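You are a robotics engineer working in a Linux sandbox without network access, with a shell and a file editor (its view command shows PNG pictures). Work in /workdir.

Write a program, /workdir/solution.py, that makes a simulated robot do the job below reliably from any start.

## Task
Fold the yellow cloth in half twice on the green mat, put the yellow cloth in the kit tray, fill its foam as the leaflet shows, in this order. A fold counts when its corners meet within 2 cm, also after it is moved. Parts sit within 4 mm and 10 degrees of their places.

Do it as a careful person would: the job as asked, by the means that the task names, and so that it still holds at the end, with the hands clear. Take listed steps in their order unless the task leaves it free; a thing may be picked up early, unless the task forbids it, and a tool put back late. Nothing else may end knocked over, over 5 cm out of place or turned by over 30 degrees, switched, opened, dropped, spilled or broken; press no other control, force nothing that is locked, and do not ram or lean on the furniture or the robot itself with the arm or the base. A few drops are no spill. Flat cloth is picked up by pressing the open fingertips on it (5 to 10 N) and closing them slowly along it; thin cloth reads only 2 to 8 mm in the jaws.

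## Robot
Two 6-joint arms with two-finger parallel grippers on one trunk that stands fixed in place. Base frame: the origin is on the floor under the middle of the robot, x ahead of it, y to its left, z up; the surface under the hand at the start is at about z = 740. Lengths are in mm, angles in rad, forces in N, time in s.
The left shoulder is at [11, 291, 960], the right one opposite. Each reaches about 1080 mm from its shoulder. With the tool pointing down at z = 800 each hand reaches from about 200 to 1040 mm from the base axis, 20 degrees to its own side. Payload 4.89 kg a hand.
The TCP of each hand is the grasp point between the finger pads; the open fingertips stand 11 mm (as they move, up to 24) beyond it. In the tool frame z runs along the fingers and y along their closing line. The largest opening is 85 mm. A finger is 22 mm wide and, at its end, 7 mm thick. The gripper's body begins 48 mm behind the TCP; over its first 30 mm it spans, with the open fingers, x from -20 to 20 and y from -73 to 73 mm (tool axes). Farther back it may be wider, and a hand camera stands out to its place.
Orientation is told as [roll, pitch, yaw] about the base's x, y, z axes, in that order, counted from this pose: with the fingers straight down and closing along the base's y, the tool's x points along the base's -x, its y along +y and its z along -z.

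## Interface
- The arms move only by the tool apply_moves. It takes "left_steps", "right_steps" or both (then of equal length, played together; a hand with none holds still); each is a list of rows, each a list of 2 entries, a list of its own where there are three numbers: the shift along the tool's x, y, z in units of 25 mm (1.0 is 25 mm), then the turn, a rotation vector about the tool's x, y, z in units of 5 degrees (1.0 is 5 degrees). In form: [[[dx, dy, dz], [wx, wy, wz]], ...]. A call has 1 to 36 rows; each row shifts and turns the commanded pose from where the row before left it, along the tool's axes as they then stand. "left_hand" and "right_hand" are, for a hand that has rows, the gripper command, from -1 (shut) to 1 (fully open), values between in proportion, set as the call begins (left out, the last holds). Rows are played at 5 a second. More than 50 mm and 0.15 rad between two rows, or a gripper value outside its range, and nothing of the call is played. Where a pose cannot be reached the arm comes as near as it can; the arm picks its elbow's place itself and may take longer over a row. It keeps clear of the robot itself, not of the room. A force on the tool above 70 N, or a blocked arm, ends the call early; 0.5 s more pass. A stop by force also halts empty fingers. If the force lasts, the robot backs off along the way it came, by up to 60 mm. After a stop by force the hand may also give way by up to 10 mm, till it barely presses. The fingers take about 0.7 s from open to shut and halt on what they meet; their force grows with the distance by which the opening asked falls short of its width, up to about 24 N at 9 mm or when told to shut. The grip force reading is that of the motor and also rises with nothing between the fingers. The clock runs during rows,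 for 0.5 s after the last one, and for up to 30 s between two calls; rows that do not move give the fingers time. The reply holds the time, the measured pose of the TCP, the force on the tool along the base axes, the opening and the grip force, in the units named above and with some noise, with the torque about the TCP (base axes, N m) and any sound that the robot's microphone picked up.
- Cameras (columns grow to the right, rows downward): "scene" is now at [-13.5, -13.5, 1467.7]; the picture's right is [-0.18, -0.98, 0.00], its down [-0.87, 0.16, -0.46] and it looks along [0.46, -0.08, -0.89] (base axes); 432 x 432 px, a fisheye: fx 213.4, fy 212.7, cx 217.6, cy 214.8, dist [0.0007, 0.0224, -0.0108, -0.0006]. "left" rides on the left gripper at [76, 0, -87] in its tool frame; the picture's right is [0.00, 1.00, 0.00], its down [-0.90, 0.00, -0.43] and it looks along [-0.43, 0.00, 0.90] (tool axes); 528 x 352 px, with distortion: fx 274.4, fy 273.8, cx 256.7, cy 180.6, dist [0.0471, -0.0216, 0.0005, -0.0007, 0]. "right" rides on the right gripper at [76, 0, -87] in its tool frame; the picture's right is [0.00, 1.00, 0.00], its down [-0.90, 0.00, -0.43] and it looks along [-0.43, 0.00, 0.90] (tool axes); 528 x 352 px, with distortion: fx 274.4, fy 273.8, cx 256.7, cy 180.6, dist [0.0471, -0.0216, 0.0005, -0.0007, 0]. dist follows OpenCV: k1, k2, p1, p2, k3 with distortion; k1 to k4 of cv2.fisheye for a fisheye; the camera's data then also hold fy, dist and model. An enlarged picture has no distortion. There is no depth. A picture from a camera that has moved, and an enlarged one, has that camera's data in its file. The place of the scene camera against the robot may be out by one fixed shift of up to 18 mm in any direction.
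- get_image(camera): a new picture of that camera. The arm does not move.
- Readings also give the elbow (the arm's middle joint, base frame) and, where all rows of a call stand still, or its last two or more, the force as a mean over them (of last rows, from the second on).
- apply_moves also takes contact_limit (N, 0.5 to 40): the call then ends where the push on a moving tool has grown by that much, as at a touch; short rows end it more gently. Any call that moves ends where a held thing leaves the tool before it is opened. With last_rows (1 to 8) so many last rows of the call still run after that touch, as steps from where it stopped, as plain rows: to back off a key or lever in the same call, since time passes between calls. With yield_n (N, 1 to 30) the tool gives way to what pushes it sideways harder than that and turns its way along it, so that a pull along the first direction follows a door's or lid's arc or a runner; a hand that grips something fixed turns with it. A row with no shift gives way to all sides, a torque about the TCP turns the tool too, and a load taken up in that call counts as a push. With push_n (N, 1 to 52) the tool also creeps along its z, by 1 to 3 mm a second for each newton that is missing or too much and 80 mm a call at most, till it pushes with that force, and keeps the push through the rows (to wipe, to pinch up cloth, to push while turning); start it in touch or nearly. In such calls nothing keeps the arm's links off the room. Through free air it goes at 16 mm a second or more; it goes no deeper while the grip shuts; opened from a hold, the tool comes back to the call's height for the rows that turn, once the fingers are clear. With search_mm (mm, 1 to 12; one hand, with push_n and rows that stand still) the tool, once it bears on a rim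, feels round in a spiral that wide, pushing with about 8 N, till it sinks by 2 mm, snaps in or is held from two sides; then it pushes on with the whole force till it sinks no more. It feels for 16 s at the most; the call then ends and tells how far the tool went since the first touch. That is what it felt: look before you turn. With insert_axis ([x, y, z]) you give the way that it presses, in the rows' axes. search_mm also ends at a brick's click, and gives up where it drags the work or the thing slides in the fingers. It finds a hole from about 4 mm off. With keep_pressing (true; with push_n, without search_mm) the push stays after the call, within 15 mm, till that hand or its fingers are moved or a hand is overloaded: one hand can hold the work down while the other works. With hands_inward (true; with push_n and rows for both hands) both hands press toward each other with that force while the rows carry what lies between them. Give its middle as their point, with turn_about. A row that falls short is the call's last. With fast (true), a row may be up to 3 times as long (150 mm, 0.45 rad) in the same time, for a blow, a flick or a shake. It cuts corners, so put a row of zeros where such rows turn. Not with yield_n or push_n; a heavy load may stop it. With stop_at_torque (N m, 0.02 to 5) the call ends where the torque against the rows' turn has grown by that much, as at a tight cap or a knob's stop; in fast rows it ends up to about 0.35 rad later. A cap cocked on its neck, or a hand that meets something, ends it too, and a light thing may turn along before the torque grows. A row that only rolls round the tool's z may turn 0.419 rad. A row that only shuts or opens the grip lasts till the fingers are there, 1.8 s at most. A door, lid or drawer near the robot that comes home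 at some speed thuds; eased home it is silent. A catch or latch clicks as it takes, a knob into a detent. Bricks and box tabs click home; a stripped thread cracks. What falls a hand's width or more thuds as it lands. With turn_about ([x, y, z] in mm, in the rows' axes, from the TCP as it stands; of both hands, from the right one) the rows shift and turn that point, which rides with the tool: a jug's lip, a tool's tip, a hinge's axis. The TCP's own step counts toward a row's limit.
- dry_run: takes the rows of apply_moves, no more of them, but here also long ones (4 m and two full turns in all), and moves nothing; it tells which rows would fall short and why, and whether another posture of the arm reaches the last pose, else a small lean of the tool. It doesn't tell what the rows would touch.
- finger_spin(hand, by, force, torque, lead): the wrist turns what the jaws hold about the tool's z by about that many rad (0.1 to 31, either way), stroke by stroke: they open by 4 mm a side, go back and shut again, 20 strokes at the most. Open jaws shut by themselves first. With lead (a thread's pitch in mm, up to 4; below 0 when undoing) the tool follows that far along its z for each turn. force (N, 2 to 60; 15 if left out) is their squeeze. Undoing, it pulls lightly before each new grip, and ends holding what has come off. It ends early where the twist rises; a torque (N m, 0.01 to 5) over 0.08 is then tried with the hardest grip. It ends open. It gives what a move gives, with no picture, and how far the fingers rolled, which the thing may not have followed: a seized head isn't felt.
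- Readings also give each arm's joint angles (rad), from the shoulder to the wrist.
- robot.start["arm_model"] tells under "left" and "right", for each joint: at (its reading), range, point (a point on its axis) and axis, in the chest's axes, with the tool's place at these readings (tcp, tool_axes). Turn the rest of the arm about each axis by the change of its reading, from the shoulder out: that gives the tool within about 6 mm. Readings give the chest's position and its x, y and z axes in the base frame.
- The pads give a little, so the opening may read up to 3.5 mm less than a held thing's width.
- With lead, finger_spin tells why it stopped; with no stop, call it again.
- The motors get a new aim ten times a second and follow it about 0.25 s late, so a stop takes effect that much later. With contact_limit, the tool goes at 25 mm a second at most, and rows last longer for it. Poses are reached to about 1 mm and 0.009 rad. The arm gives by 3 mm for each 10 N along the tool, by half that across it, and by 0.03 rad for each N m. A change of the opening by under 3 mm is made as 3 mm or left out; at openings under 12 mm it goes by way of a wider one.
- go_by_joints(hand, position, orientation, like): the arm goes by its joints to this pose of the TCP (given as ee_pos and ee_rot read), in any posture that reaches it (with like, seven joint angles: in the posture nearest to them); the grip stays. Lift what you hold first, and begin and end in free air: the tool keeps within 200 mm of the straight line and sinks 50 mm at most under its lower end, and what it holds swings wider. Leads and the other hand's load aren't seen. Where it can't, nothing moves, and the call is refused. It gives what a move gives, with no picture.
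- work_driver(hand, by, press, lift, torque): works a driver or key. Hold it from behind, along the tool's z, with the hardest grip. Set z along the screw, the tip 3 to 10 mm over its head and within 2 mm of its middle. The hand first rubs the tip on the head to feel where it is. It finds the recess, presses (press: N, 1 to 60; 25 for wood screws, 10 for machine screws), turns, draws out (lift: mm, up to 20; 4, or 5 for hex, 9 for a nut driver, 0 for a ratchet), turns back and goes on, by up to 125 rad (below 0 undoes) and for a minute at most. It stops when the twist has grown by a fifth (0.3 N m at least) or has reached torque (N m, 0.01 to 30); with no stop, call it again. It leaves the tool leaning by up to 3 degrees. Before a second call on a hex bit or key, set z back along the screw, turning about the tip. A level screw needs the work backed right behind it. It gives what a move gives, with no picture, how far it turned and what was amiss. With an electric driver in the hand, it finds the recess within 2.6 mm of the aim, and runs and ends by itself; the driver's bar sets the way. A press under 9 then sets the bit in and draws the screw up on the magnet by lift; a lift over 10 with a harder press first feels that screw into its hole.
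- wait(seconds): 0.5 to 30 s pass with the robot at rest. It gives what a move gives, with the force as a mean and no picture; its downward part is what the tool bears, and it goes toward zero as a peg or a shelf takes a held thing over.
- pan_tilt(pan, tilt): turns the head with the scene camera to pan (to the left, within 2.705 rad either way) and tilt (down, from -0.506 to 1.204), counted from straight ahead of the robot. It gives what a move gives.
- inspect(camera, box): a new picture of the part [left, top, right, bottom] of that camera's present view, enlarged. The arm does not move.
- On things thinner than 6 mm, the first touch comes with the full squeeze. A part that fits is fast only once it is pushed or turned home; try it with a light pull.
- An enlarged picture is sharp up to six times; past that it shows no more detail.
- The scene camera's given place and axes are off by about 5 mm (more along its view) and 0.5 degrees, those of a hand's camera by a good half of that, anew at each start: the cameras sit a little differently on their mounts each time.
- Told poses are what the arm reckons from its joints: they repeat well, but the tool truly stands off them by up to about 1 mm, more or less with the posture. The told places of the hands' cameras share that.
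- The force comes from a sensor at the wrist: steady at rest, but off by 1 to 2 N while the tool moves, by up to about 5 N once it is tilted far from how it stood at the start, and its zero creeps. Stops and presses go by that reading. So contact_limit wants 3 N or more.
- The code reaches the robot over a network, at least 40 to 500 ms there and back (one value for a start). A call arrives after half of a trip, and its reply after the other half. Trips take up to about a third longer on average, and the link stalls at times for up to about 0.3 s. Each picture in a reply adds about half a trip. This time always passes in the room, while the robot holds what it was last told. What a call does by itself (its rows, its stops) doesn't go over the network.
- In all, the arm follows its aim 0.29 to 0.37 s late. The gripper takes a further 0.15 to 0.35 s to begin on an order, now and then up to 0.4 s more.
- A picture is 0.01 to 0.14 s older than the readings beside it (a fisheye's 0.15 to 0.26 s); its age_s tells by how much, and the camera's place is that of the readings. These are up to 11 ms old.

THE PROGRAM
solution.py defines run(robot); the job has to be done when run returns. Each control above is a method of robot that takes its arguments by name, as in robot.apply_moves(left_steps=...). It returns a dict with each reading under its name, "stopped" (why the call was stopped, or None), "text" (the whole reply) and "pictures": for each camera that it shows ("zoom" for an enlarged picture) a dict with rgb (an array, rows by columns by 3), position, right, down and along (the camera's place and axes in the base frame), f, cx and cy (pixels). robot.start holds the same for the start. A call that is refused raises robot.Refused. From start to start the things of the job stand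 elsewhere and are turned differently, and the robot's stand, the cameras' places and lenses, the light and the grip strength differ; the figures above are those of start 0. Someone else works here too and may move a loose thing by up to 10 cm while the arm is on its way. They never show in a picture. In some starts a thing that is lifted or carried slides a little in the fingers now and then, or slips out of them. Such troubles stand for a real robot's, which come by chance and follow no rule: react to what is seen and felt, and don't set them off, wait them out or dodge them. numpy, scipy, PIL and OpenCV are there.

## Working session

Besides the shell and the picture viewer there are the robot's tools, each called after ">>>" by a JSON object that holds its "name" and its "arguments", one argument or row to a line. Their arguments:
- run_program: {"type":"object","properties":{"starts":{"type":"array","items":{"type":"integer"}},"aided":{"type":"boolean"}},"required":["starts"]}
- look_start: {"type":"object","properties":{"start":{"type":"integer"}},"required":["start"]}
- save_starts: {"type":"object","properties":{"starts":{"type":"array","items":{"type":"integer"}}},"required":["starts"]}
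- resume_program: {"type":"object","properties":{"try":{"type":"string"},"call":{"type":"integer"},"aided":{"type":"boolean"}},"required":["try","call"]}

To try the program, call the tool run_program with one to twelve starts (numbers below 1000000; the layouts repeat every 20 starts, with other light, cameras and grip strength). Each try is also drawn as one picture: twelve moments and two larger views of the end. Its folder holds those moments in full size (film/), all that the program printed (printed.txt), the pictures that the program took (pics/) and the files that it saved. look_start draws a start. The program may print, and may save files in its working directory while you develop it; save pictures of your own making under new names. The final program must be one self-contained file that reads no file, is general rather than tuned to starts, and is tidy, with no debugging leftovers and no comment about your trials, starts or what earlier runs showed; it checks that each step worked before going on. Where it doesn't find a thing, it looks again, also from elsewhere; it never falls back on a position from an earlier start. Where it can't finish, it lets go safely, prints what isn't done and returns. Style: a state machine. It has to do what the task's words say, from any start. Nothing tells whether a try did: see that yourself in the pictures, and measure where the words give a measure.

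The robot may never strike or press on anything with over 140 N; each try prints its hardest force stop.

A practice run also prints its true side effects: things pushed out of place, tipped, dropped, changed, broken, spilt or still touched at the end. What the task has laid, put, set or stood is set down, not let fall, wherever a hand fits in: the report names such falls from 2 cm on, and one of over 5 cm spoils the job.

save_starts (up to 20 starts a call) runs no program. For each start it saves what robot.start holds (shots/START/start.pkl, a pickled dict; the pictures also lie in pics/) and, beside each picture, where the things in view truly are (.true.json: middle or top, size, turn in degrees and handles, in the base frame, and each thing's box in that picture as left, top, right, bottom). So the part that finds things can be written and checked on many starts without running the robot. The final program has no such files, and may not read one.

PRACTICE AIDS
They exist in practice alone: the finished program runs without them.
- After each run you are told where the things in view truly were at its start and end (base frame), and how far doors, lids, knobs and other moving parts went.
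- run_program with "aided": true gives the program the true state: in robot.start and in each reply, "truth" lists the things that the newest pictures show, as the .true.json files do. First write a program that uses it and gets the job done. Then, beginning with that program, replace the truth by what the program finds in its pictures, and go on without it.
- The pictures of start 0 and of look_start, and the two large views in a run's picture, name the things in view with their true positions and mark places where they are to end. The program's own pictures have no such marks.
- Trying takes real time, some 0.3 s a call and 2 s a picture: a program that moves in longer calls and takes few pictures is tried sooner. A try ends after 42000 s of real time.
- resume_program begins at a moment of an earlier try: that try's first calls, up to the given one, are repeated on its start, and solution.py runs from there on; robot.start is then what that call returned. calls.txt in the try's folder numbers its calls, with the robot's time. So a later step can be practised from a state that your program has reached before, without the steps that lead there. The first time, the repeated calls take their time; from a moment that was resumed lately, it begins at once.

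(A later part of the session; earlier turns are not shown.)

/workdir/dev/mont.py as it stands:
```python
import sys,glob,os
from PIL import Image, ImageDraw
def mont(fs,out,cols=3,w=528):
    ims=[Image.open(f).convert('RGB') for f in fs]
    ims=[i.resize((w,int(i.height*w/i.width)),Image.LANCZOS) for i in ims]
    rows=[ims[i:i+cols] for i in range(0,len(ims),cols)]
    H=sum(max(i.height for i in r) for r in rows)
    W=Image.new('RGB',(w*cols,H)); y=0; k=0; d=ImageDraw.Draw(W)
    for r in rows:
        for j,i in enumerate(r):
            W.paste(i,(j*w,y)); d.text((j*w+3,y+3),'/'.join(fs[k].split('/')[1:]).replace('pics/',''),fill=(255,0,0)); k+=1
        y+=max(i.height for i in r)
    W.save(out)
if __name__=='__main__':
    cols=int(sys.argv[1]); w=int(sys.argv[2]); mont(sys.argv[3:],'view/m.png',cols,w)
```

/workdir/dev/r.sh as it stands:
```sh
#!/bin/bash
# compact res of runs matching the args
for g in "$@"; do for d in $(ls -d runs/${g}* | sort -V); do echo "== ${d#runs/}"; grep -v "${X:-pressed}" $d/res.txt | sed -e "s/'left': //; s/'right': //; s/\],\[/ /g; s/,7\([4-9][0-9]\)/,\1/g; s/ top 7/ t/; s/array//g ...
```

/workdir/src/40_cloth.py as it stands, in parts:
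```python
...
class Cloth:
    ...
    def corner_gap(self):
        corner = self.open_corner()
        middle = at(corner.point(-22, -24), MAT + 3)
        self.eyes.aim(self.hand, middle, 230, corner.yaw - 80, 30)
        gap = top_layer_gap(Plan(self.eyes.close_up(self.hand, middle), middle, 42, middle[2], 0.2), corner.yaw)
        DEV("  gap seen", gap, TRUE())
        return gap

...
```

>>> {"name": "run_program", "arguments": {
  "starts": [1,2,3,6,7,8,9,12,16,17,18,19],
  "aided": true
}}

```text
start 1: the program ran to its end; ended at 1387 s after 591 calls; force stops 0; side effects: none; picture: runs/153_start1/film.png
truly, at the start (base frame, mm): yellow cloth middle [739.0, 270.0, 762.0], its own corners [[701.0, 306.0, 745.0], [654.0, 249.0, 745.0], [836.0, 223.0, 745.0], [853.0, 340.0, 745.0]], 34% lying open; green mat top [725.0, 180.0, 744.0], turned 90.0 degrees; kit tray top [630.0, -190.0, 744.0], turned -90.0 degrees; blue spray bottle middle [658.0, -406.0, 789.0], turned -98.0 degrees; red primer bottle middle [781.0, -449.0, 774.0], turned 80.0 degrees; green wax tube middle [827.0, -351.0, 780.0], turned 20.0 degrees; pocket squeegee middle [559.0, -345.0, 789.0], turned -90.0 degrees; felt block middle [478.0, -296.0, 770.0], turned 130.0 degrees; kit tray middle [680.0, -190.0, 755.0], turned -90.0 degrees
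truly, at the end (base frame, mm): yellow cloth middle [627.0, -199.0, 749.0], its own corners [[698.0, -134.0, 754.0], [696.0, -129.0, 745.0], [699.0, -132.0, 745.0], [700.0, -136.0, 754.0]], 24% lying open; green mat top [725.0, 180.0, 744.0], turned 90.0 degrees; kit tray top [630.0, -190.0, 744.0], turned -90.0 degrees; blue spray bottle middle [803.0, -127.0, 793.0], turned -82.0 degrees; red primer bottle middle [803.0, -189.0, 778.0], turned -9.0 degrees; green wax tube middle [802.0, -250.0, 784.0], turned 50.0 degrees; pocket squeegee middle [749.0, -142.0, 789.0], turned 90.0 degrees; felt block middle [752.0, -238.0, 774.0], turned 91.0 degrees; kit tray middle [680.0, -190.0, 755.0], turned -90.0 degrees; wax tin middle [480.0, 735.0, 748.0], turned -100.0 degrees; brush middle [580.0, 745.0, 749.0], turned -96.0 degrees
fold_twice: the cloth's corners do not meet
fill: the pocket squeegee is not in the fingers
The kit is packed.

start 2: the program ran to its end; ended at 701 s after 349 calls; force stops 0; side effects: none; picture: runs/153_start2/film.png
truly, at the start (base frame, mm): yellow cloth middle [789.0, 172.0, 758.0], its own corners [[770.0, 223.0, 749.0], [709.0, 186.0, 745.0], [861.0, 69.0, 745.0], [906.0, 220.0, 746.0]], 37% lying open; green mat top [725.0, 180.0, 744.0], turned 90.0 degrees; kit tray top [630.0, -190.0, 744.0], turned -90.0 degrees; blue spray bottle middle [625.0, -346.0, 789.0], turned 179.0 degrees; red primer bottle middle [770.0, -385.0, 774.0], turned 57.0 degrees; green wax tube middle [443.0, -239.0, 780.0], turned 16.0 degrees; pocket squeegee middle [559.0, -345.0, 789.0], turned -90.0 degrees; felt block middle [677.0, -472.0, 770.0], turned -126.0 degrees; kit tray middle [680.0, -190.0, 755.0],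 turned -90.0 degrees
truly, at the end (base frame, mm): yellow cloth middle [628.0, -196.0, 748.0], its own corners [[698.0, -126.0, 745.0], [699.0, -134.0, 749.0], [693.0, -127.0, 748.0], [695.0, -124.0, 745.0]], 26% lying open; green mat top [725.0, 180.0, 744.0], turned 90.0 degrees; kit tray top [630.0, -190.0, 744.0], turned -90.0 degrees; blue spray bottle middle [803.0, -126.0, 793.0], turned 175.0 degrees; red primer bottle middle [802.0, -190.0, 778.0], turned -2.0 degrees; green wax tube middle [803.0, -249.0, 784.0], turned -15.0 degrees; pocket squeegee middle [750.0, -140.0, 789.0], turned 90.0 degrees; felt block middle [753.0, -239.0, 774.0], turned -90.0 degrees; kit tray middle [680.0, -190.0, 755.0], turned -90.0 degrees; wax tin middle [480.0, 735.0, 748.0], turned -100.0 degrees; brush middle [580.0, 745.0, 749.0], turned -96.0 degrees
The kit is packed.

start 3: the program ran to its end; ended at 837 s after 413 calls; force stops 0; side effects: none; picture: runs/153_start3/film.png
truly, at the start (base frame, mm): yellow cloth middle [759.0, 264.0, 759.0], its own corners [[721.0, 332.0, 761.0], [681.0, 264.0, 745.0], [849.0, 171.0, 746.0], [891.0, 317.0, 745.0]], 32% lying open; green mat top [725.0, 180.0, 744.0], turned 90.0 degrees; kit tray top [630.0, -190.0, 744.0], turned -90.0 degrees; blue spray bottle middle [647.0, -431.0, 789.0], turned -131.0 degrees; red primer bottle middle [664.0, -379.0, 774.0], turned -6.0 degrees; green wax tube middle [808.0, -374.0, 780.0], turned 58.0 degrees; pocket squeegee middle [559.0, -345.0, 789.0], turned -90.0 degrees; felt block middle [470.0, -422.0, 770.0], turned -134.0 degrees; kit tray middle [680.0, -190.0, 755.0], turned -90.0 degrees
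truly, at the end (base frame, mm): yellow cloth middle [625.0, -195.0, 748.0], its own corners [[697.0, -129.0, 745.0], [695.0, -141.0, 750.0], [695.0, -125.0, 747.0], [693.0, -126.0, 746.0]], 27% lying open; green mat top [725.0, 180.0, 744.0], turned 90.0 degrees; kit tray top [630.0, -190.0, 744.0], turned -90.0 degrees; blue spray bottle middle [803.0, -128.0, 793.0], turned -173.0 degrees; red primer bottle middle [802.0, -190.0, 778.0], turned 54.0 degrees; green wax tube middle [802.0, -250.0, 784.0], turned 87.0 degrees; pocket squeegee middle [754.0, -142.0, 789.0], turned -90.0 degrees; felt block middle [753.0, -239.0, 774.0], turned -90.0 degrees; kit tray middle [680.0, -190.0, 755.0], turned -90.0 degrees; wax tin middle [480.0, 735.0, 748.0], turned -100.0 degrees; brush middle [580.0, 745.0, 749.0], turned -96.0 degrees
fill: the felt block is not in the fingers
The kit is packed.

start 6: the program ran to its end; ended at 790 s after 378 calls; force stops 0; side effects: none; picture: runs/153_start6/film.png
truly, at the start (base frame, mm): yellow cloth middle [854.0, 152.0, 758.0], its own corners [[821.0, 198.0, 749.0], [773.0, 145.0, 745.0], [957.0, 91.0, 745.0], [954.0, 240.0, 747.0]], 35% lying open; green mat top [775.0, 80.0, 744.0], turned 90.0 degrees; kit tray top [680.0, -290.0, 744.0], turned -90.0 degrees; blue spray bottle middle [806.0, -470.0, 789.0], turned -100.0 degrees; red primer bottle middle [874.0, -468.0, 774.0], turned 58.0 degrees; green wax tube middle [722.0, -473.0, 780.0], turned -132.0 degrees; pocket squeegee middle [609.0, -445.0, 789.0], turned -90.0 degrees; felt block middle [862.0, -530.0, 770.0], turned -168.0 degrees; kit tray middle [730.0, -290.0, 755.0], turned -90.0 degrees
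truly, at the end (base frame, mm): yellow cloth middle [674.0, -297.0, 748.0], its own corners [[744.0, -231.0, 745.0], [743.0, -239.0, 752.0], [745.0, -224.0, 749.0], [743.0, -229.0, 746.0]], 27% lying open; green mat top [775.0, 80.0, 744.0], turned 90.0 degrees; kit tray top [679.0, -290.0, 744.0], turned -90.0 degrees; blue spray bottle middle [851.0, -227.0, 793.0], turned -100.0 degrees; green wax tube middle [851.0, -349.0, 784.0], turned -162.0 degrees; pocket squeegee middle [800.0, -241.0, 789.0], turned -90.0 degrees; felt block middle [801.0, -338.0, 774.0], turned -90.0 degrees; wax tin middle [530.0, 635.0, 748.0], turned -100.0 degrees; kit tray middle [729.0, -290.0, 755.0], turned -90.0 degrees; red pack middle [435.0, 645.0, 748.0], turned -87.0 degrees; brush middle [630.0, 645.0, 749.0], turned -96.0 degrees; mailer right inner wall middle [490.0, 746.0, 741.0], turned to 0.0 degrees (shut 90.0, open 0.0)
truly, parts that move: mailer right inner wall turns from 90 (shut) to 0 (open) degrees: 0 at the start, 0 to 0 on the way, 0 at the end
The kit is packed.

start 7: the program ran to its end; ended at 741 s after 380 calls; force stops 0; side effects: none; picture: runs/153_start7/film.png
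truly, at the start (base frame, mm): yellow cloth middle [765.0, 146.0, 757.0], its own corners [[730.0, 194.0, 753.0], [685.0, 139.0, 745.0], [878.0, 97.0, 745.0], [870.0, 256.0, 746.0]], 40% lying open; green mat top [775.0, 130.0, 744.0], turned 90.0 degrees; kit tray top [680.0, -240.0, 744.0], turned -90.0 degrees; blue spray bottle middle [670.0, -499.0, 789.0], turned -94.0 degrees; red primer bottle middle [824.0, -427.0, 774.0], turned 78.0 degrees; green wax tube middle [504.0, -442.0, 780.0], turned 160.0 degrees; pocket squeegee middle [609.0, -395.0, 789.0], turned -90.0 degrees; felt block middle [756.0, -433.0, 770.0], turned 24.0 degrees; kit tray middle [730.0, -240.0, 755.0], turned -90.0 degrees
truly, at the end (base frame, mm): yellow cloth middle [673.0, -250.0, 749.0], its own corners [[742.0, -182.0, 745.0], [747.0, -190.0, 752.0], [745.0, -183.0, 748.0], [743.0, -184.0, 746.0]], 26% lying open; green mat top [775.0, 130.0, 744.0], turned 90.0 degrees; kit tray top [679.0, -240.0, 744.0], turned -90.0 degrees; blue spray bottle middle [851.0, -179.0, 793.0], turned -157.0 degrees; red primer bottle middle [850.0, -240.0, 778.0], turned 140.0 degrees; green wax tube middle [850.0, -301.0, 784.0], turned -174.0 degrees; pocket squeegee middle [800.0, -192.0, 789.0], turned -90.0 degrees; felt block middle [800.0, -289.0, 774.0], turned 90.0 degrees; kit tray middle [729.0, -240.0, 755.0], turned -90.0 degrees; wax tin middle [530.0, 685.0, 748.0], turned -100.0 degrees; red pack middle [435.0, 695.0, 748.0], turned -87.0 degrees; brush middle [630.0, 695.0, 749.0], turned -96.0 degrees
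fill: stopped in row 7 (right hand): the held thing left the tool; the commanded pose is now the measured one
The kit is packed.

start 8: the program ran to its end; ended at 1440 s after 729 calls; force stops 0; side effects: none; picture: runs/153_start8/film.png
truly, at the start (base frame, mm): yellow cloth middle [698.0, 249.0, 759.0], its own corners [[672.0, 286.0, 745.0], [611.0, 240.0, 745.0], [788.0, 169.0, 745.0], [808.0, 329.0, 745.0]], 37% lying open; green mat top [725.0, 130.0, 744.0], turned 90.0 degrees; kit tray top [630.0, -240.0, 744.0], turned -90.0 degrees; blue spray bottle middle [698.0, -439.0, 789.0], turned -10.0 degrees; red primer bottle middle [774.0, -457.0, 774.0], turned -23.0 degrees; green wax tube middle [704.0, -530.0, 780.0], turned -162.0 degrees; pocket squeegee middle [559.0, -395.0, 789.0], turned -90.0 degrees; felt block middle [633.0, -402.0, 770.0], turned 83.0 degrees
truly, at the end (base frame, mm): yellow cloth middle [625.0, -247.0, 749.0], its own corners [[697.0, -174.0, 750.0], [698.0, -188.0, 748.0], [695.0, -187.0, 759.0], [693.0, -182.0, 760.0]], 27% lying open; green mat top [725.0, 130.0, 744.0], turned 90.0 degrees; kit tray top [631.0, -239.0, 744.0], turned -90.0 degrees; blue spray bottle middle [803.0, -178.0, 793.0], turned -10.0 degrees; red primer bottle middle [804.0, -239.0, 778.0], turned 36.0 degrees; green wax tube middle [803.0, -300.0, 784.0], turned -71.0 degrees; pocket squeegee middle [750.0, -191.0, 789.0], turned 90.0 degrees; felt block middle [753.0, -287.0, 774.0], turned 90.0 degrees; kit tray middle [681.0, -239.0, 755.0], turned -90.0 degrees; wax tin middle [480.0, 685.0, 748.0], turned -100.0 degrees; brush middle [580.0, 695.0, 749.0], turned -96.0 degrees; red pack middle [385.0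, 695.0, 748.0], turned -87.0 degrees
smooth: the arms have no room
fold_twice: stopped in row 1 (left hand): the held thing left the tool; the commanded pose is now the measured one
The kit is packed.

start 9: the program ran to its end; ended at 742 s after 355 calls; force stops 0; side effects: none; picture: runs/153_start9/film.png
truly, at the start (base frame, mm): yellow cloth middle [674.0, 271.0, 758.0], its own corners [[657.0, 314.0, 748.0], [591.0, 285.0, 745.0], [753.0, 163.0, 745.0], [802.0, 311.0, 745.0]], 33% lying open; green mat top [675.0, 180.0, 744.0], turned 90.0 degrees; kit tray top [580.0, -190.0, 744.0], turned -90.0 degrees; blue spray bottle middle [605.0, -358.0, 789.0], turned -51.0 degrees; red primer bottle middle [350.0, -285.0, 774.0], turned 3.0 degrees; green wax tube middle [674.0, -349.0, 780.0], turned 54.0 degrees; pocket squeegee middle [509.0, -345.0, 789.0], turned -90.0 degrees; felt block middle [663.0, -451.0, 770.0], turned -61.0 degrees; cleaning kit leaflet middle [897.0, -355.0, 873.0], turned -91.0 degrees; kit tray middle [630.0, -190.0, 755.0], turned -90.0 degrees
truly, at the end (base frame, mm): yellow cloth middle [577.0, -195.0, 749.0], its own corners [[644.0, -126.0, 745.0], [649.0, -132.0, 755.0], [643.0, -123.0, 747.0], [642.0, -122.0, 745.0]], 27% lying open; green mat top [675.0, 180.0, 744.0], turned 90.0 degrees; kit tray top [580.0, -190.0, 744.0], turned -90.0 degrees; blue spray bottle middle [752.0, -127.0, 793.0], turned -52.0 degrees; red primer bottle middle [753.0, -189.0, 778.0], turned -57.0 degrees; green wax tube middle [752.0, -250.0, 784.0], turned 24.0 degrees; pocket squeegee middle [705.0, -140.0, 789.0], turned 90.0 degrees; felt block middle [703.0, -238.0, 774.0], turned -90.0 degrees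; kit tray middle [630.0, -190.0, 755.0], turned -90.0 degrees; cleaning kit leaflet middle [897.0, -355.0, 873.0], turned -91.0 degrees; brush middle [530.0, 745.0, 749.0], turned -96.0 degrees; wax tin middle [430.0, 735.0, 748.0], turned -100.0 degrees
The kit is packed.

start 12: the program ran to its end; ended at 781 s after 349 calls; force stops 0; side effects: none; picture: runs/153_start12/film.png
truly, at the start (base frame, mm): yellow cloth middle [701.0, 238.0, 763.0], its own corners [[696.0, 281.0, 745.0], [611.0, 266.0, 745.0], [772.0, 154.0, 745.0], [843.0, 282.0, 746.0]], 33% lying open; green mat top [675.0, 180.0, 744.0], turned 90.0 degrees; kit tray top [580.0, -190.0, 744.0], turned -90.0 degrees; blue spray bottle middle [337.0, -281.0, 789.0], turned 79.0 degrees; red primer bottle middle [458.0, -436.0, 774.0], turned 142.0 degrees; green wax tube middle [650.0, -427.0, 780.0], turned 102.0 degrees; pocket squeegee middle [509.0, -345.0, 789.0], turned -90.0 degrees; felt block middle [695.0, -379.0, 770.0], turned -166.0 degrees; kit tray middle [630.0, -190.0, 755.0], turned -90.0 degrees
truly, at the end (base frame, mm): yellow cloth middle [574.0, -195.0, 748.0], its own corners [[644.0, -131.0, 745.0], [646.0, -131.0, 753.0], [644.0, -120.0, 747.0], [643.0, -125.0, 745.0]], 27% lying open; green mat top [675.0, 180.0, 744.0], turned 90.0 degrees; kit tray top [579.0, -190.0, 744.0], turned -90.0 degrees; blue spray bottle middle [751.0, -127.0, 793.0], turned 79.0 degrees; red primer bottle middle [752.0, -190.0, 778.0], turned -144.0 degrees; green wax tube middle [751.0, -251.0, 784.0], turned 46.0 degrees; pocket squeegee middle [700.0, -141.0, 789.0], turned -90.0 degrees; felt block middle [702.0, -239.0, 774.0], turned -90.0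 degrees; kit tray middle [629.0, -190.0, 755.0], turned -90.0 degrees; cleaning kit leaflet middle [902.0, -343.0, 873.0], turned -91.0 degrees; brush middle [530.0, 745.0, 749.0], turned -96.0 degrees; wax tin middle [430.0, 735.0, 748.0], turned -100.0 degrees
The kit is packed.

start 16: the program ran to its end; ended at 634 s after 336 calls; force stops 0; side effects: none; picture: runs/153_start16/film.png
truly, at the start (base frame, mm): yellow cloth middle [672.0, 248.0, 761.0], its own corners [[585.0, 332.0, 750.0], [595.0, 262.0, 745.0], [746.0, 146.0, 746.0], [799.0, 307.0, 746.0]], 31% lying open; green mat top [725.0, 180.0, 744.0], turned 90.0 degrees; kit tray top [630.0, -190.0, 744.0], turned -90.0 degrees; blue spray bottle middle [810.0, -337.0, 789.0], turned 128.0 degrees; red primer bottle middle [773.0, -403.0, 774.0], turned 47.0 degrees; green wax tube middle [622.0, -375.0, 780.0], turned -115.0 degrees; pocket squeegee middle [559.0, -345.0, 789.0], turned -90.0 degrees; felt block middle [704.0, -355.0, 770.0], turned -51.0 degrees; kit tray middle [680.0, -190.0, 755.0], turned -90.0 degrees
truly, at the end (base frame, mm): yellow cloth middle [626.0, -196.0, 748.0], its own corners [[696.0, -128.0, 745.0], [696.0, -135.0, 749.0], [694.0, -122.0, 747.0], [694.0, -124.0, 746.0]], 27% lying open; green mat top [725.0, 180.0, 744.0], turned 90.0 degrees; kit tray top [630.0, -190.0, 744.0], turned -90.0 degrees; blue spray bottle middle [802.0, -127.0, 793.0], turned 129.0 degrees; red primer bottle middle [802.0, -190.0, 778.0], turned -13.0 degrees; green wax tube middle [802.0, -251.0, 784.0], turned -147.0 degrees; pocket squeegee middle [751.0, -143.0, 789.0], turned 90.0 degrees; felt block middle [752.0, -240.0, 774.0], turned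 -90.0 degrees; kit tray middle [680.0, -190.0, 755.0], turned -90.0 degrees; wax tin middle [480.0, 735.0, 748.0], turned -100.0 degrees; brush middle [580.0, 745.0, 749.0], turned -96.0 degrees
The kit is packed.

start 17: the program ran to its end; ended at 807 s after 432 calls; force stops 0; side effects: none; picture: runs/153_start17/film.png
truly, at the start (base frame, mm): yellow cloth middle [732.0, 137.0, 756.0], its own corners [[721.0, 175.0, 745.0], [654.0, 143.0, 745.0], [838.0, 77.0, 745.0], [859.0, 221.0, 745.0]], 36% lying open; green mat top [675.0, 130.0, 744.0], turned 90.0 degrees; kit tray top [580.0, -240.0, 744.0], turned -90.0 degrees; blue spray bottle middle [757.0, -463.0, 789.0], turned 79.0 degrees; red primer bottle middle [721.0, -408.0, 774.0], turned -75.0 degrees; green wax tube middle [643.0, -397.0, 780.0], turned 21.0 degrees; pocket squeegee middle [509.0, -395.0, 789.0], turned -90.0 degrees; felt block middle [614.0, -513.0, 770.0], turned -19.0 degrees; kit tray middle [630.0, -240.0, 755.0], turned -90.0 degrees
truly, at the end (base frame, mm): yellow cloth middle [584.0, -245.0, 748.0], its own corners [[653.0, -173.0, 751.0], [651.0, -174.0, 745.0], [654.0, -177.0, 745.0], [658.0, -180.0, 751.0]], 27% lying open; green mat top [675.0, 130.0, 744.0], turned 90.0 degrees; kit tray top [587.0, -240.0, 744.0], turned -90.0 degrees; blue spray bottle middle [759.0, -178.0, 793.0], turned 95.0 degrees; red primer bottle middle [759.0, -241.0, 778.0], turned -15.0 degrees; green wax tube middle [758.0, -301.0, 784.0], turned 6.0 degrees; pocket squeegee middle [707.0, -191.0, 789.0], turned -90.0 degrees; felt block middle [709.0, -289.0, 774.0], turned 91.0 degrees; kit tray middle [637.0, -240.0, 755.0], turned -90.0 degrees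; brush middle [530.0, 695.0, 749.0], turned -96.0 degrees; wax tin middle [430.0, 685.0, 748.0], turned -100.0 degrees; red pack middle [335.0, 695.0, 748.0], turned -87.0 degrees; cleaning kit leaflet middle [926.0, -372.0, 873.0], turned -90.0 degrees
shake_out: stopped in row 16 (right hand): the held thing left the tool; the commanded pose is now the measured one
The kit is packed.

start 18: the program ran to its end; ended at 841 s after 377 calls; force stops 0; side effects: none; picture: runs/153_start18/film.png
truly, at the start (base frame, mm): yellow cloth middle [769.0, 206.0, 760.0], its own corners [[748.0, 249.0, 751.0], [694.0, 212.0, 745.0], [862.0, 117.0, 746.0], [885.0, 272.0, 745.0]], 29% lying open; green mat top [725.0, 130.0, 744.0], turned 90.0 degrees; kit tray top [630.0, -240.0, 744.0], turned -90.0 degrees; blue spray bottle middle [773.0, -467.0, 789.0], turned -32.0 degrees; red primer bottle middle [655.0, -404.0, 774.0], turned -2.0 degrees; green wax tube middle [609.0, -531.0, 780.0], turned -107.0 degrees; pocket squeegee middle [559.0, -395.0, 789.0], turned -90.0 degrees; felt block middle [771.0, -387.0, 770.0], turned 23.0 degrees; kit tray middle [680.0, -240.0, 755.0], turned -90.0 degrees
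truly, at the end (base frame, mm): yellow cloth middle [623.0, -245.0, 748.0], its own corners [[698.0, -185.0, 745.0], [693.0, -194.0, 750.0], [695.0, -176.0, 747.0], [696.0, -181.0, 745.0]], 26% lying open; green mat top [725.0, 130.0, 744.0], turned 90.0 degrees; kit tray top [630.0, -240.0, 744.0], turned -90.0 degrees; blue spray bottle middle [802.0, -177.0, 793.0], turned -62.0 degrees; red primer bottle middle [802.0, -238.0, 778.0], turned -62.0 degrees; green wax tube middle [801.0, -299.0, 784.0], turned 164.0 degrees; pocket squeegee middle [754.0, -191.0, 789.0], turned -90.0 degrees; felt block middle [752.0, -288.0, 774.0], turned 91.0 degrees; kit tray middle [680.0, -240.0, 755.0], turned -90.0 degrees; wax tin middle [480.0, 685.0, 748.0], turned -100.0 degrees; brush middle [580.0, 695.0, 749.0], turned -96.0 degrees; red pack middle [385.0, 695.0, 748.0], turned -87.0 degrees
The kit is packed.

start 19: the program ran to its end; ended at 969 s after 538 calls; force stops 0; side effects: none; picture: runs/153_start19/film.png
truly, at the start (base frame, mm): yellow cloth middle [769.0, 277.0, 758.0], its own corners [[729.0, 314.0, 745.0], [698.0, 250.0, 745.0], [883.0, 256.0, 746.0], [849.0, 394.0, 745.0]], 32% lying open; green mat top [725.0, 180.0, 744.0], turned 90.0 degrees; kit tray top [630.0, -190.0, 744.0], turned -90.0 degrees; blue spray bottle middle [684.0, -444.0, 789.0], turned -6.0 degrees; red primer bottle middle [615.0, -348.0, 774.0], turned 95.0 degrees; green wax tube middle [792.0, -429.0, 780.0], turned -177.0 degrees; pocket squeegee middle [559.0, -345.0, 789.0], turned -90.0 degrees; felt block middle [740.0, -362.0, 770.0], turned -123.0 degrees; kit tray middle [680.0, -190.0, 755.0], turned -90.0 degrees
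truly, at the end (base frame, mm): yellow cloth middle [626.0, -197.0, 749.0], its own corners [[692.0, -125.0, 757.0], [684.0, -133.0, 746.0], [696.0, -130.0, 745.0], [697.0, -133.0, 761.0]], 27% lying open; green mat top [725.0, 180.0, 744.0], turned 90.0 degrees; kit tray top [629.0, -190.0, 744.0], turned -90.0 degrees; blue spray bottle middle [801.0, -128.0, 793.0], turned 69.0 degrees; red primer bottle middle [802.0, -190.0, 778.0], turned 37.0 degrees; green wax tube middle [803.0, -248.0, 784.0], turned 122.0 degrees; pocket squeegee middle [753.0, -140.0, 789.0], turned -89.0 degrees; felt block middle [751.0, -238.0, 774.0], turned -90.0 degrees; kit tray middle [679.0, -190.0, 755.0], turned -90.0 degrees; wax tin middle [480.0, 735.0, 748.0], turned -100.0 degrees; brush middle [580.0, 745.0, 749.0], turned -96.0 degrees
stow: the cloth does not lie folded
The kit is packed.
```

```bash
cd /workdir && mkdir -p keep && cp -r src keep/src153 && for d in $(ls -d runs/153_* | sort -V); do echo "== $d $(grep ' mat ' $d/res.txt | cut -d' ' -f3-5) shakes $(grep -c 'STATE shake_out' $d/res.txt)"; grep "gap seen" $d/res.txt | sed 's/\[\[.*sp/ T/; s/   gap seen//' | tr '\n' ';'; echo; grep "check pocket" $d/res.txt | tail -1;  grep " check " $d/res.txt | tail -5 | awk '{for(i=1;i<=NF;i++) if($i ~ /^0\./) printf "%s ",$i}'; grep " tray " $d/res.txt | tail -1; done
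```

```text
== runs/153_start1 [725.8 180. ] shakes 4
172 23.0  T 14;184 19.2  T 12;196 18.6  T 11;208 18.7  T 10;363 14.4  T 13;374 14.6  T 12;411 16.7  T 15;422 13.4  T 12;577 14.1  T 12;588 13.4  T 12;
570 check pocket squeegee 0.62 T[749, -142, 789] 90 4
0.48 0.58 0.58 0.62 0.76 570 tray 0.4 [ 680.6 -189.7  770. ] 0.21685082683810808
== runs/153_start2 [724.2 180. ] shakes 1
156 15.5  T 14;167 11.3  T 11;208 5.4  T 11;346 12.1  T 11;
339 check pocket squeegee 0.63 T[750, -140, 789] 90 4
0.47 0.62 0.56 0.63 0.75 339 tray 0.41 [ 680.3 -190.2  770. ] 0.4496664596397256
== runs/153_start3 [723.7 179.8] 0.0 shakes 1
170 17.4  T 16;181 18.2  T 16;193 15.7  T 15;231 16.0  T 16;242 16.1  T 16;399 16.1  T 16;410 16.1  T 16;
392 check pocket squeegee 0.76 T[754, -142, 789] -90 1
0.51 0.58 0.58 0.76 0.74 392 tray 0.41 [ 679.4 -190.3  770. ] 0.0722125060446126
== runs/153_start6 [774.6  81.1] shakes 1
166 23.7  T 14;178 13.5  T 13;216 17.9  T 14;227 16.3  T 15;364 16.3  T 14;375 16.5  T 15;
357 check pocket squeegee 0.72 T[800, -241, 789] -90 0
0.5 0.61 0.57 0.72 0.7 357 tray 0.4 [ 728.4 -290.4  770. ] 0.6156639578469131
== runs/153_start7 [774.2 130.7] 0.0 shakes 1
165 29.1  T 20;177 11.5  T 12;220 9.3  T 11;377 9.0  T 12;
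370 check pocket squeegee 0.71 T[800, -192, 789] -90 0
0.5 0.61 0.59 0.71 0.74 370 tray 0.41 [ 727.9 -239.4  770. ] 0.1284357233027695
== runs/153_start8 [724.7 130.5] 0.0 shakes 10
527 9.6  T 21;564 17.8  T 16;575 17.0  T 15;715 17.2  T 15;726 17.1  T 16;
708 check pocket squeegee 0.54 T[750, -191, 789] 90 6
0.5 0.57 0.57 0.54 0.72 708 tray 0.4 [ 681.7 -239.4  770. ] 0.14442501444019964
== runs/153_start9 [676.1 181.3] 0.0 shakes 1
142 15.1  T 18;153 11.3  T 20;191 18.7  T 17;203 16.7  T 16;341 17.3  T 16;352 16.4  T 16;
334 check pocket squeegee 0.8 T[705, -140, 789] 90 5
0.54 0.57 0.56 0.8 0.72 334 tray 0.4 [ 630.5 -189.8  770. ] 0.22060941955299837
== runs/153_start12 [674.6 180.2] 0.0 shakes 1
146 13.9  T 13;187 14.7  T 12;198 14.4  T 13;335 14.4  T 13;346 14.5  T 13;
328 check pocket squeegee 0.72 T[700, -141, 789] -90 0
0.53 0.58 0.57 0.72 0.69 328 tray 0.41 [ 628.7 -190.2  770. ] 0.2876941884884205
== runs/153_start16 [725.4 178.6] 0.0 shakes 1
147 12.6  T 13;184 14.4  T 13;195 13.4  T 13;333 13.6  T 13;
326 check pocket squeegee 0.7 T[751, -143, 789] 90 0
0.51 0.59 0.56 0.7 0.71 326 tray 0.4 [ 679.6 -191.7  770. ] 0.36654536379855385
== runs/153_start17 [674.8 130.1] 0.0 shakes 5
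252 12.2  T 11;292 11.1  T 10;429 11.0  T 11;
422 check pocket squeegee 0.69 T[707, -191, 789] -90 1
0.5 0.58 0.57 0.69 0.71 422 tray 0.41 [ 637.8 -240.7  770. ] 0.24037737116051602
== runs/153_start18 [723.9 131. ] shakes 1
167 14.1  T 16;178 12.6  T 16;215 17.5  T 18;226 16.6  T 17;363 16.6  T 17;374 16.4  T 18;
356 check pocket squeegee 0.77 T[754, -191, 789] -90 2
0.52 0.6 0.57 0.77 0.71 356 tray 0.41 [ 680.5 -239.1  770. ] 0.3708937743186259
== runs/153_start19 [725.5 180.2] 0.0 shakes 4
165 25.5  T 39;177 1.5  T 36;360 13.7  T 17;398 12.0  T 19;535 12.0  T 20;
528 check pocket squeegee 0.78 T[753, -140, 789] -89 3
0.53 0.62 0.55 0.78 0.74 528 tray 0.39 [ 679.2 -190.5  770. ] 0.5421917788455853
```

```bash
cd /workdir && for s in 1 3 7; do echo == $s; grep -B6 -A12 "FAIL fill" runs/153_start$s/res.txt | grep -v "STATE\| tray " | cut -c1-150; done
```

```text
== 1
503 check green wax tube 0.57 T[802, -250, 784] 50 0
515 find pocket squeegee 0.8 [ 561.7 -344.4  789. ] [-0.09, -0.02, 1.0] T[559, -345, 789] -90 2
515 move [array([ 560., -345.,  808.,  -89.,   -5.,   -1.]), array([ 753., -140.,  808.,   90.,   -0.,   -0.])] 2
518 took 3.1 [-1.4  0.  -0.5] [-4.1  0.   1.9] T[559, -345, 789] -90 2
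520 FAIL fill the pocket squeegee is not in the fingers
532 find pocket squeegee 0.79 [ 558.1 -345.3  789. ] [-0.06, -0.0, 1.0] T[558, -345, 789] -90 3
532 move [array([ 557., -345.,  808.,   91.,   -4.,   -0.]), array([ 753., -140.,  808.,  -90.,   -0.,   -0.])] 2
535 took 2.4 [ 0.1 -0.3  0.5] [ 1.1 -0.1  0.4] T[558, -345, 789] -90 3
539 down 0 0 [ 0.5 -0.4 -0.2]
544 check pocket squeegee 0.62 T[749, -142, 789] 90 4
556 find felt block 0.61 [ 478.5 -295.4  770. ] [0.0, 0.0, 1.0] T[478, -296, 770] 130 0
556 move [array([ 478., -295.,  782.,   39.,   -0.,   -0.]), array([ 753., -238.,  786.,    0.,   -0.,   -0.])] 50
559 took 50.0 [-0.2 -0.1  0.2] [ 0.6 -0.4  0.5] T[478, -296, 770] 129 0
== 3
346 check pocket squeegee 0.77 T[754, -142, 789] -90 1
358 find felt block 0.56 [ 469.8 -422.3  770. ] [0.0, 0.0, 1.0] T[470, -422, 770] -134 0
358 move [array([ 470., -422.,  782.,  -44.,   -0.,   -0.]), array([ 752., -239.,  786.,    0.,   -0.,   -0.])] 50
361 took 49.9 [0.2 0.1 0.2] [-0.3  0.3  0.3] T[470, -422, 770] -134 0
366 FAIL fill the felt block is not in the fingers
378 find felt block 0.6 [ 470.7 -378.8  770. ] [0.0, 0.0, 1.0] T[471, -378, 770] -110 0
378 move [array([ 471., -379.,  782.,  -20.,   -0.,   -0.]), array([ 752., -239.,  786.,    0.,   -0.,   -0.])] 50
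381 took 49.9 [ 0.2 -0.2  0.1] [ 0.5  0.6 -0.1] T[471, -379, 770] -110 0
384 down 0 0 [ 0.4 -0.4 -0.1]
389 check felt block 0.73 T[753, -239, 774] -90 0
392 check blue spray bottle 0.51 T[803, -128, 793] -173 0
392 check red primer bottle 0.58 T[802, -190, 778] 54 0
== 7
235 survey green wax tube 0.54 [ 502.7 -441.5  780.8]
235 survey pocket squeegee 0.82 [ 605.4 -395.1  789. ]
235 survey felt block 0.62 [ 755.2 -432.6  768.5]
244 find blue spray bottle 0.55 [ 669.8 -497.7  789. ] [0.0, 0.0, 1.0] T[670, -499, 789] -94 0
244 move [array([ 670., -498.,  796.,  -45.,   -7.,    7.]), array([ 851., -177.,  800.,   -0.,  -10.,    0.])] 32
247 took 30.4 [-0.9  0.5 -0.4] [-0.3 -0.3 -0.1] T[670, -499, 789] -94 0
251 FAIL fill stopped in row 7 (right hand): the held thing left the tool; the commanded pose is now the measured one
263 find blue spray bottle 0.7 [ 603.1 -471.7  756. ] [-0.97, 0.23, 0.06] T[603, -472, 756] -103 90
263 move [array([ 596., -470.,  756.,  -13.,  -40.,    9.]), array([ 851., -177.,  800.,  -75.,   12.,  -43.])] 32
267 took 30.4 [ 0.3  0.2 -0.2] [-0.6  0.7 -2.9] T[603, -472, 756] -103 90
270 down 0 0 [-0.7  0.4 -0.4]
275 check blue spray bottle 0.47 T[853, -179, 793] -157 0
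287 find red primer bottle 0.51 [ 822.9 -426.   774. ] [0.0, 0.0, 1.0] T[824, -427, 774] 78 0
287 move [array([ 823., -426.,  778.,    0.,   -0.,   -0.]), array([ 851., -239.,  782.,   60.,   -0.,   -0.])] 22
290 took 21.6 [0.3 0.5 0.2] [ 0.2  0.4 -0.7] T[824, -427, 774] 78 0
```

```bash
cd /workdir && export X='pressed\|tray\|find\|took\|down\|move\|check\|survey\|calib\|STATE\|dragged'; dev/r.sh 153_start19 | cut -c1-115; python3 dev/mont.py 6 250 runs/153_start19/o{165,177,360,398}_gap.png runs/153_start1/o{172,208}_gap.png runs/153_start8/o{527,575}_gap.png runs/153_start9/o{142,153,203}_gap.png runs/153_start6/o166_gap.png  runs/153_start7/o165_gap.png runs/153_start18/o{215,226}_gap.png runs/153_start3/o{181,242}_gap.png
```

```text
== 153_start19
33 mat 725.5 180.2 0.0
45 look 26926 221. 168. 11.2 729,314,45 698,250,45 883,256,46 849,394,45 t91 sp 209
60 take 7.9, 20.5 728,298,50 697,247,45 883,256,46 837,393,45 t88 sp 202
66 look 25740 227. 173. 24.5 569,222,45 532,170,45 746,161,45 673,318,45 t94 sp 214
81 take 2.4, 29.7, 7.7, 23.0 570,222,45 531,165,45 727,157,46 657,305,49 t94 sp 196
83 gap 263 1.0 2.4, 7.7 572,235,807 566,-24,821 570,-37,1004 566,248,1004 top 1051 sp 336
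89 look 69276 257. 297. 1.5 641,239,47 676,-31,45 854,-41,45 853,246,45 t68 sp 352
101 look 83569 296. 299. 4.7 510,236,41 544,-39,45 823,-34,46 793,258,45 t58 sp 413
113 look 86118 295. 302. 6.7 490,340,41 536,52,45 817,79,45 784,370,45 t53 sp 418
113 diagonals 815.1 4, 5, 8, 1
125 take 2.4, 29.8, 2.0, 30.0 505,343,43 548,58,45 807,79,50 770,372,45 t60 sp 401
128 hangs 2.4, 2.0 827,258,58 816,-20,62 831,-37,60 828,258,64 top 903 sp 295
129 laid 713,261,45 700,-21,51 715,-38,54 713,257,47 t67 sp 299
140 met 4.0, 2.0 713,261,45 711,228,50 705,203,48 712,257,47 t70 sp 59
146 zipped 3.5, 2.0 712,262,45 709,230,48 705,205,48 710,258,47 t69 sp 58
149 hangs 3.5, 2.0 834,261,60 839,243,75 826,217,63 835,260,62 top 905 sp 45
150 laid 708,264,45 703,241,58 708,224,48 707,263,47 t74 sp 40
161 look 22382 156. 153. 0.0 707,264,45 701,241,55 706,225,48 706,263,47 t74 sp 39
165 gap seen 25.5 707,264,45 701,241,55 706,225,48 706,263,47 t74 sp 39
169 drawn 25.5 -0.9 -0.5 1.2 707,264,45 708,263,61 710,229,48 707,264,47 t74 sp 36
173 look 22693 161. 159. -0.42128753662109375 707,264,45 709,258,46 710,228,49 707,263,47 t67 sp 36
177 gap seen 1.5 707,264,45 709,258,46 710,228,49 707,263,47 t67 sp 36
183 look 22688 161. 158. -0.46205902099609375 707,264,45 709,258,46 710,228,49 707,263,47 t67 sp 36
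196 shut 2.0, 3.3 707,264,45 710,258,45 711,225,49 707,263,47 t71 sp 39
198 behind 0.464 1.0 2.0, 2.9
204 look 22658 163. 158. -4.4 707,264,45 711,256,45 709,224,49 705,263,47 t65 sp 40
204 FAIL stow the cloth does not lie folded
209 look 22761 164. 159. -4.7 707,264,45 711,256,45 709,224,49 705,263,47 t65 sp 40
221 take 5.3, 4.7, 6.8, 10.6 707,262,49 687,260,49 687,227,52 699,264,49 t80 sp 40
223 gap 141 1.0 2.4, 2.0 553,-7,885 559,161,1004 573,189,827 539,65,59 top 1058 sp 264
229 look 47208 287. 225. -2.6 778,-11,47 863,147,48 682,190,45 643,70,45 t86 sp 233
232 look 46978 285. 225. -2.6 778,-11,47 863,147,48 682,190,45 643,70,45 t86 sp 233
246 take 2.4, 29.4, 2.4, 29.4 778,-10,48 857,148,53 700,188,45 645,67,48 t84 sp 227
248 gap 166 -1.0 2.4, 2.4 811,47,82 815,184,809 810,204,1003 799,-14,940 top 1047 sp 271
254 look 54245 260. 242. -1.2 733,-3,45 726,189,45 514,202,41 585,6,45 t74 sp 300
257 look 54119 263. 241. -1.6 733,-3,45 726,189,45 514,202,41 585,6,45 t74 sp 300
271 take 2.4, 29.3, 2.4, 29.5 720,-21,45 711,191,45 520,206,41 587,6,45 t76 sp 303
273 gap 214 1.0 2.4, 2.4 595,-27,1007 556,213,994 551,233,810 561,-38,98 top 1046 sp 329
279 look 67134 257. 294. -1.6 849,-35,45 852,205,48 659,237,45 646,-55,45 t67 sp 332
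292 look 82084 300. 293. -1.8 803,-41,46 820,218,45 525,241,45 516,-49,41 t75 sp 405
305 look 86192 300. 302. -2.3 806,47,50 814,320,45 530,351,45 525,57,45 t53 sp 411
305 diagonals 810.1 12, 3, 5, 2
320 take 2.4, 30.2, 2.0, 29.1 797,51,50 807,330,45 544,355,45 533,61,45 t60 sp 396
323 hangs 2.4, 2.0 819,-26,61 818,247,69 818,256,55 813,-30,56 top 902 sp 286
324 laid 714,-32,49 704,248,46 715,258,45 716,-34,45 t66 sp 292
335 met 4.4, 2.0 712,249,58 704,247,46 715,257,45 715,241,61 t75 sp 23
341 zipped 3.5, 2.0 712,249,58 704,247,46 715,257,45 715,242,61 t75 sp 22
344 hangs 3.5, 2.0 842,258,61 821,247,61 820,256,53 845,254,63 top 903 sp 27
345 laid 708,261,56 708,251,46 713,260,45 714,254,61 t69 sp 17
356 look 22782 155. 154. -0.4814605712890625 709,261,56 709,251,46 713,260,45 713,255,61 t68 sp 17
360 gap seen 13.7 709,261,56 709,251,46 713,260,45 713,255,61 t68 sp 17
366 look 22762 155. 154. -0.47745513916015625 709,261,56 709,251,46 713,260,45 713,255,61 t68 sp 17
381 shut 3.5, 2.9 709,261,56 709,251,46 713,260,45 714,255,61 t67 sp 17
383 behind 0.0 1.0 3.5, 2.4
385 hangs 3.5, 2.4 831,-123,806 804,-136,808 807,-134,91 835,-127,808 top 939 sp 33
394 look 23098 154. 154. -0.44073486328125 693,-125,57 685,-133,46 697,-130,45 697,-133,61 t61 sp 19
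398 gap seen 12.0 693,-125,57 685,-133,46 697,-130,45 697,-133,61 t61 sp 19
531 look 23078 153. 155. 0.0 692,-125,57 684,-133,46 696,-130,45 697,-133,61 t61 sp 20
535 gap seen 12.0 692,-125,57 684,-133,46 696,-130,45 697,-133,61 t61 sp 20
```

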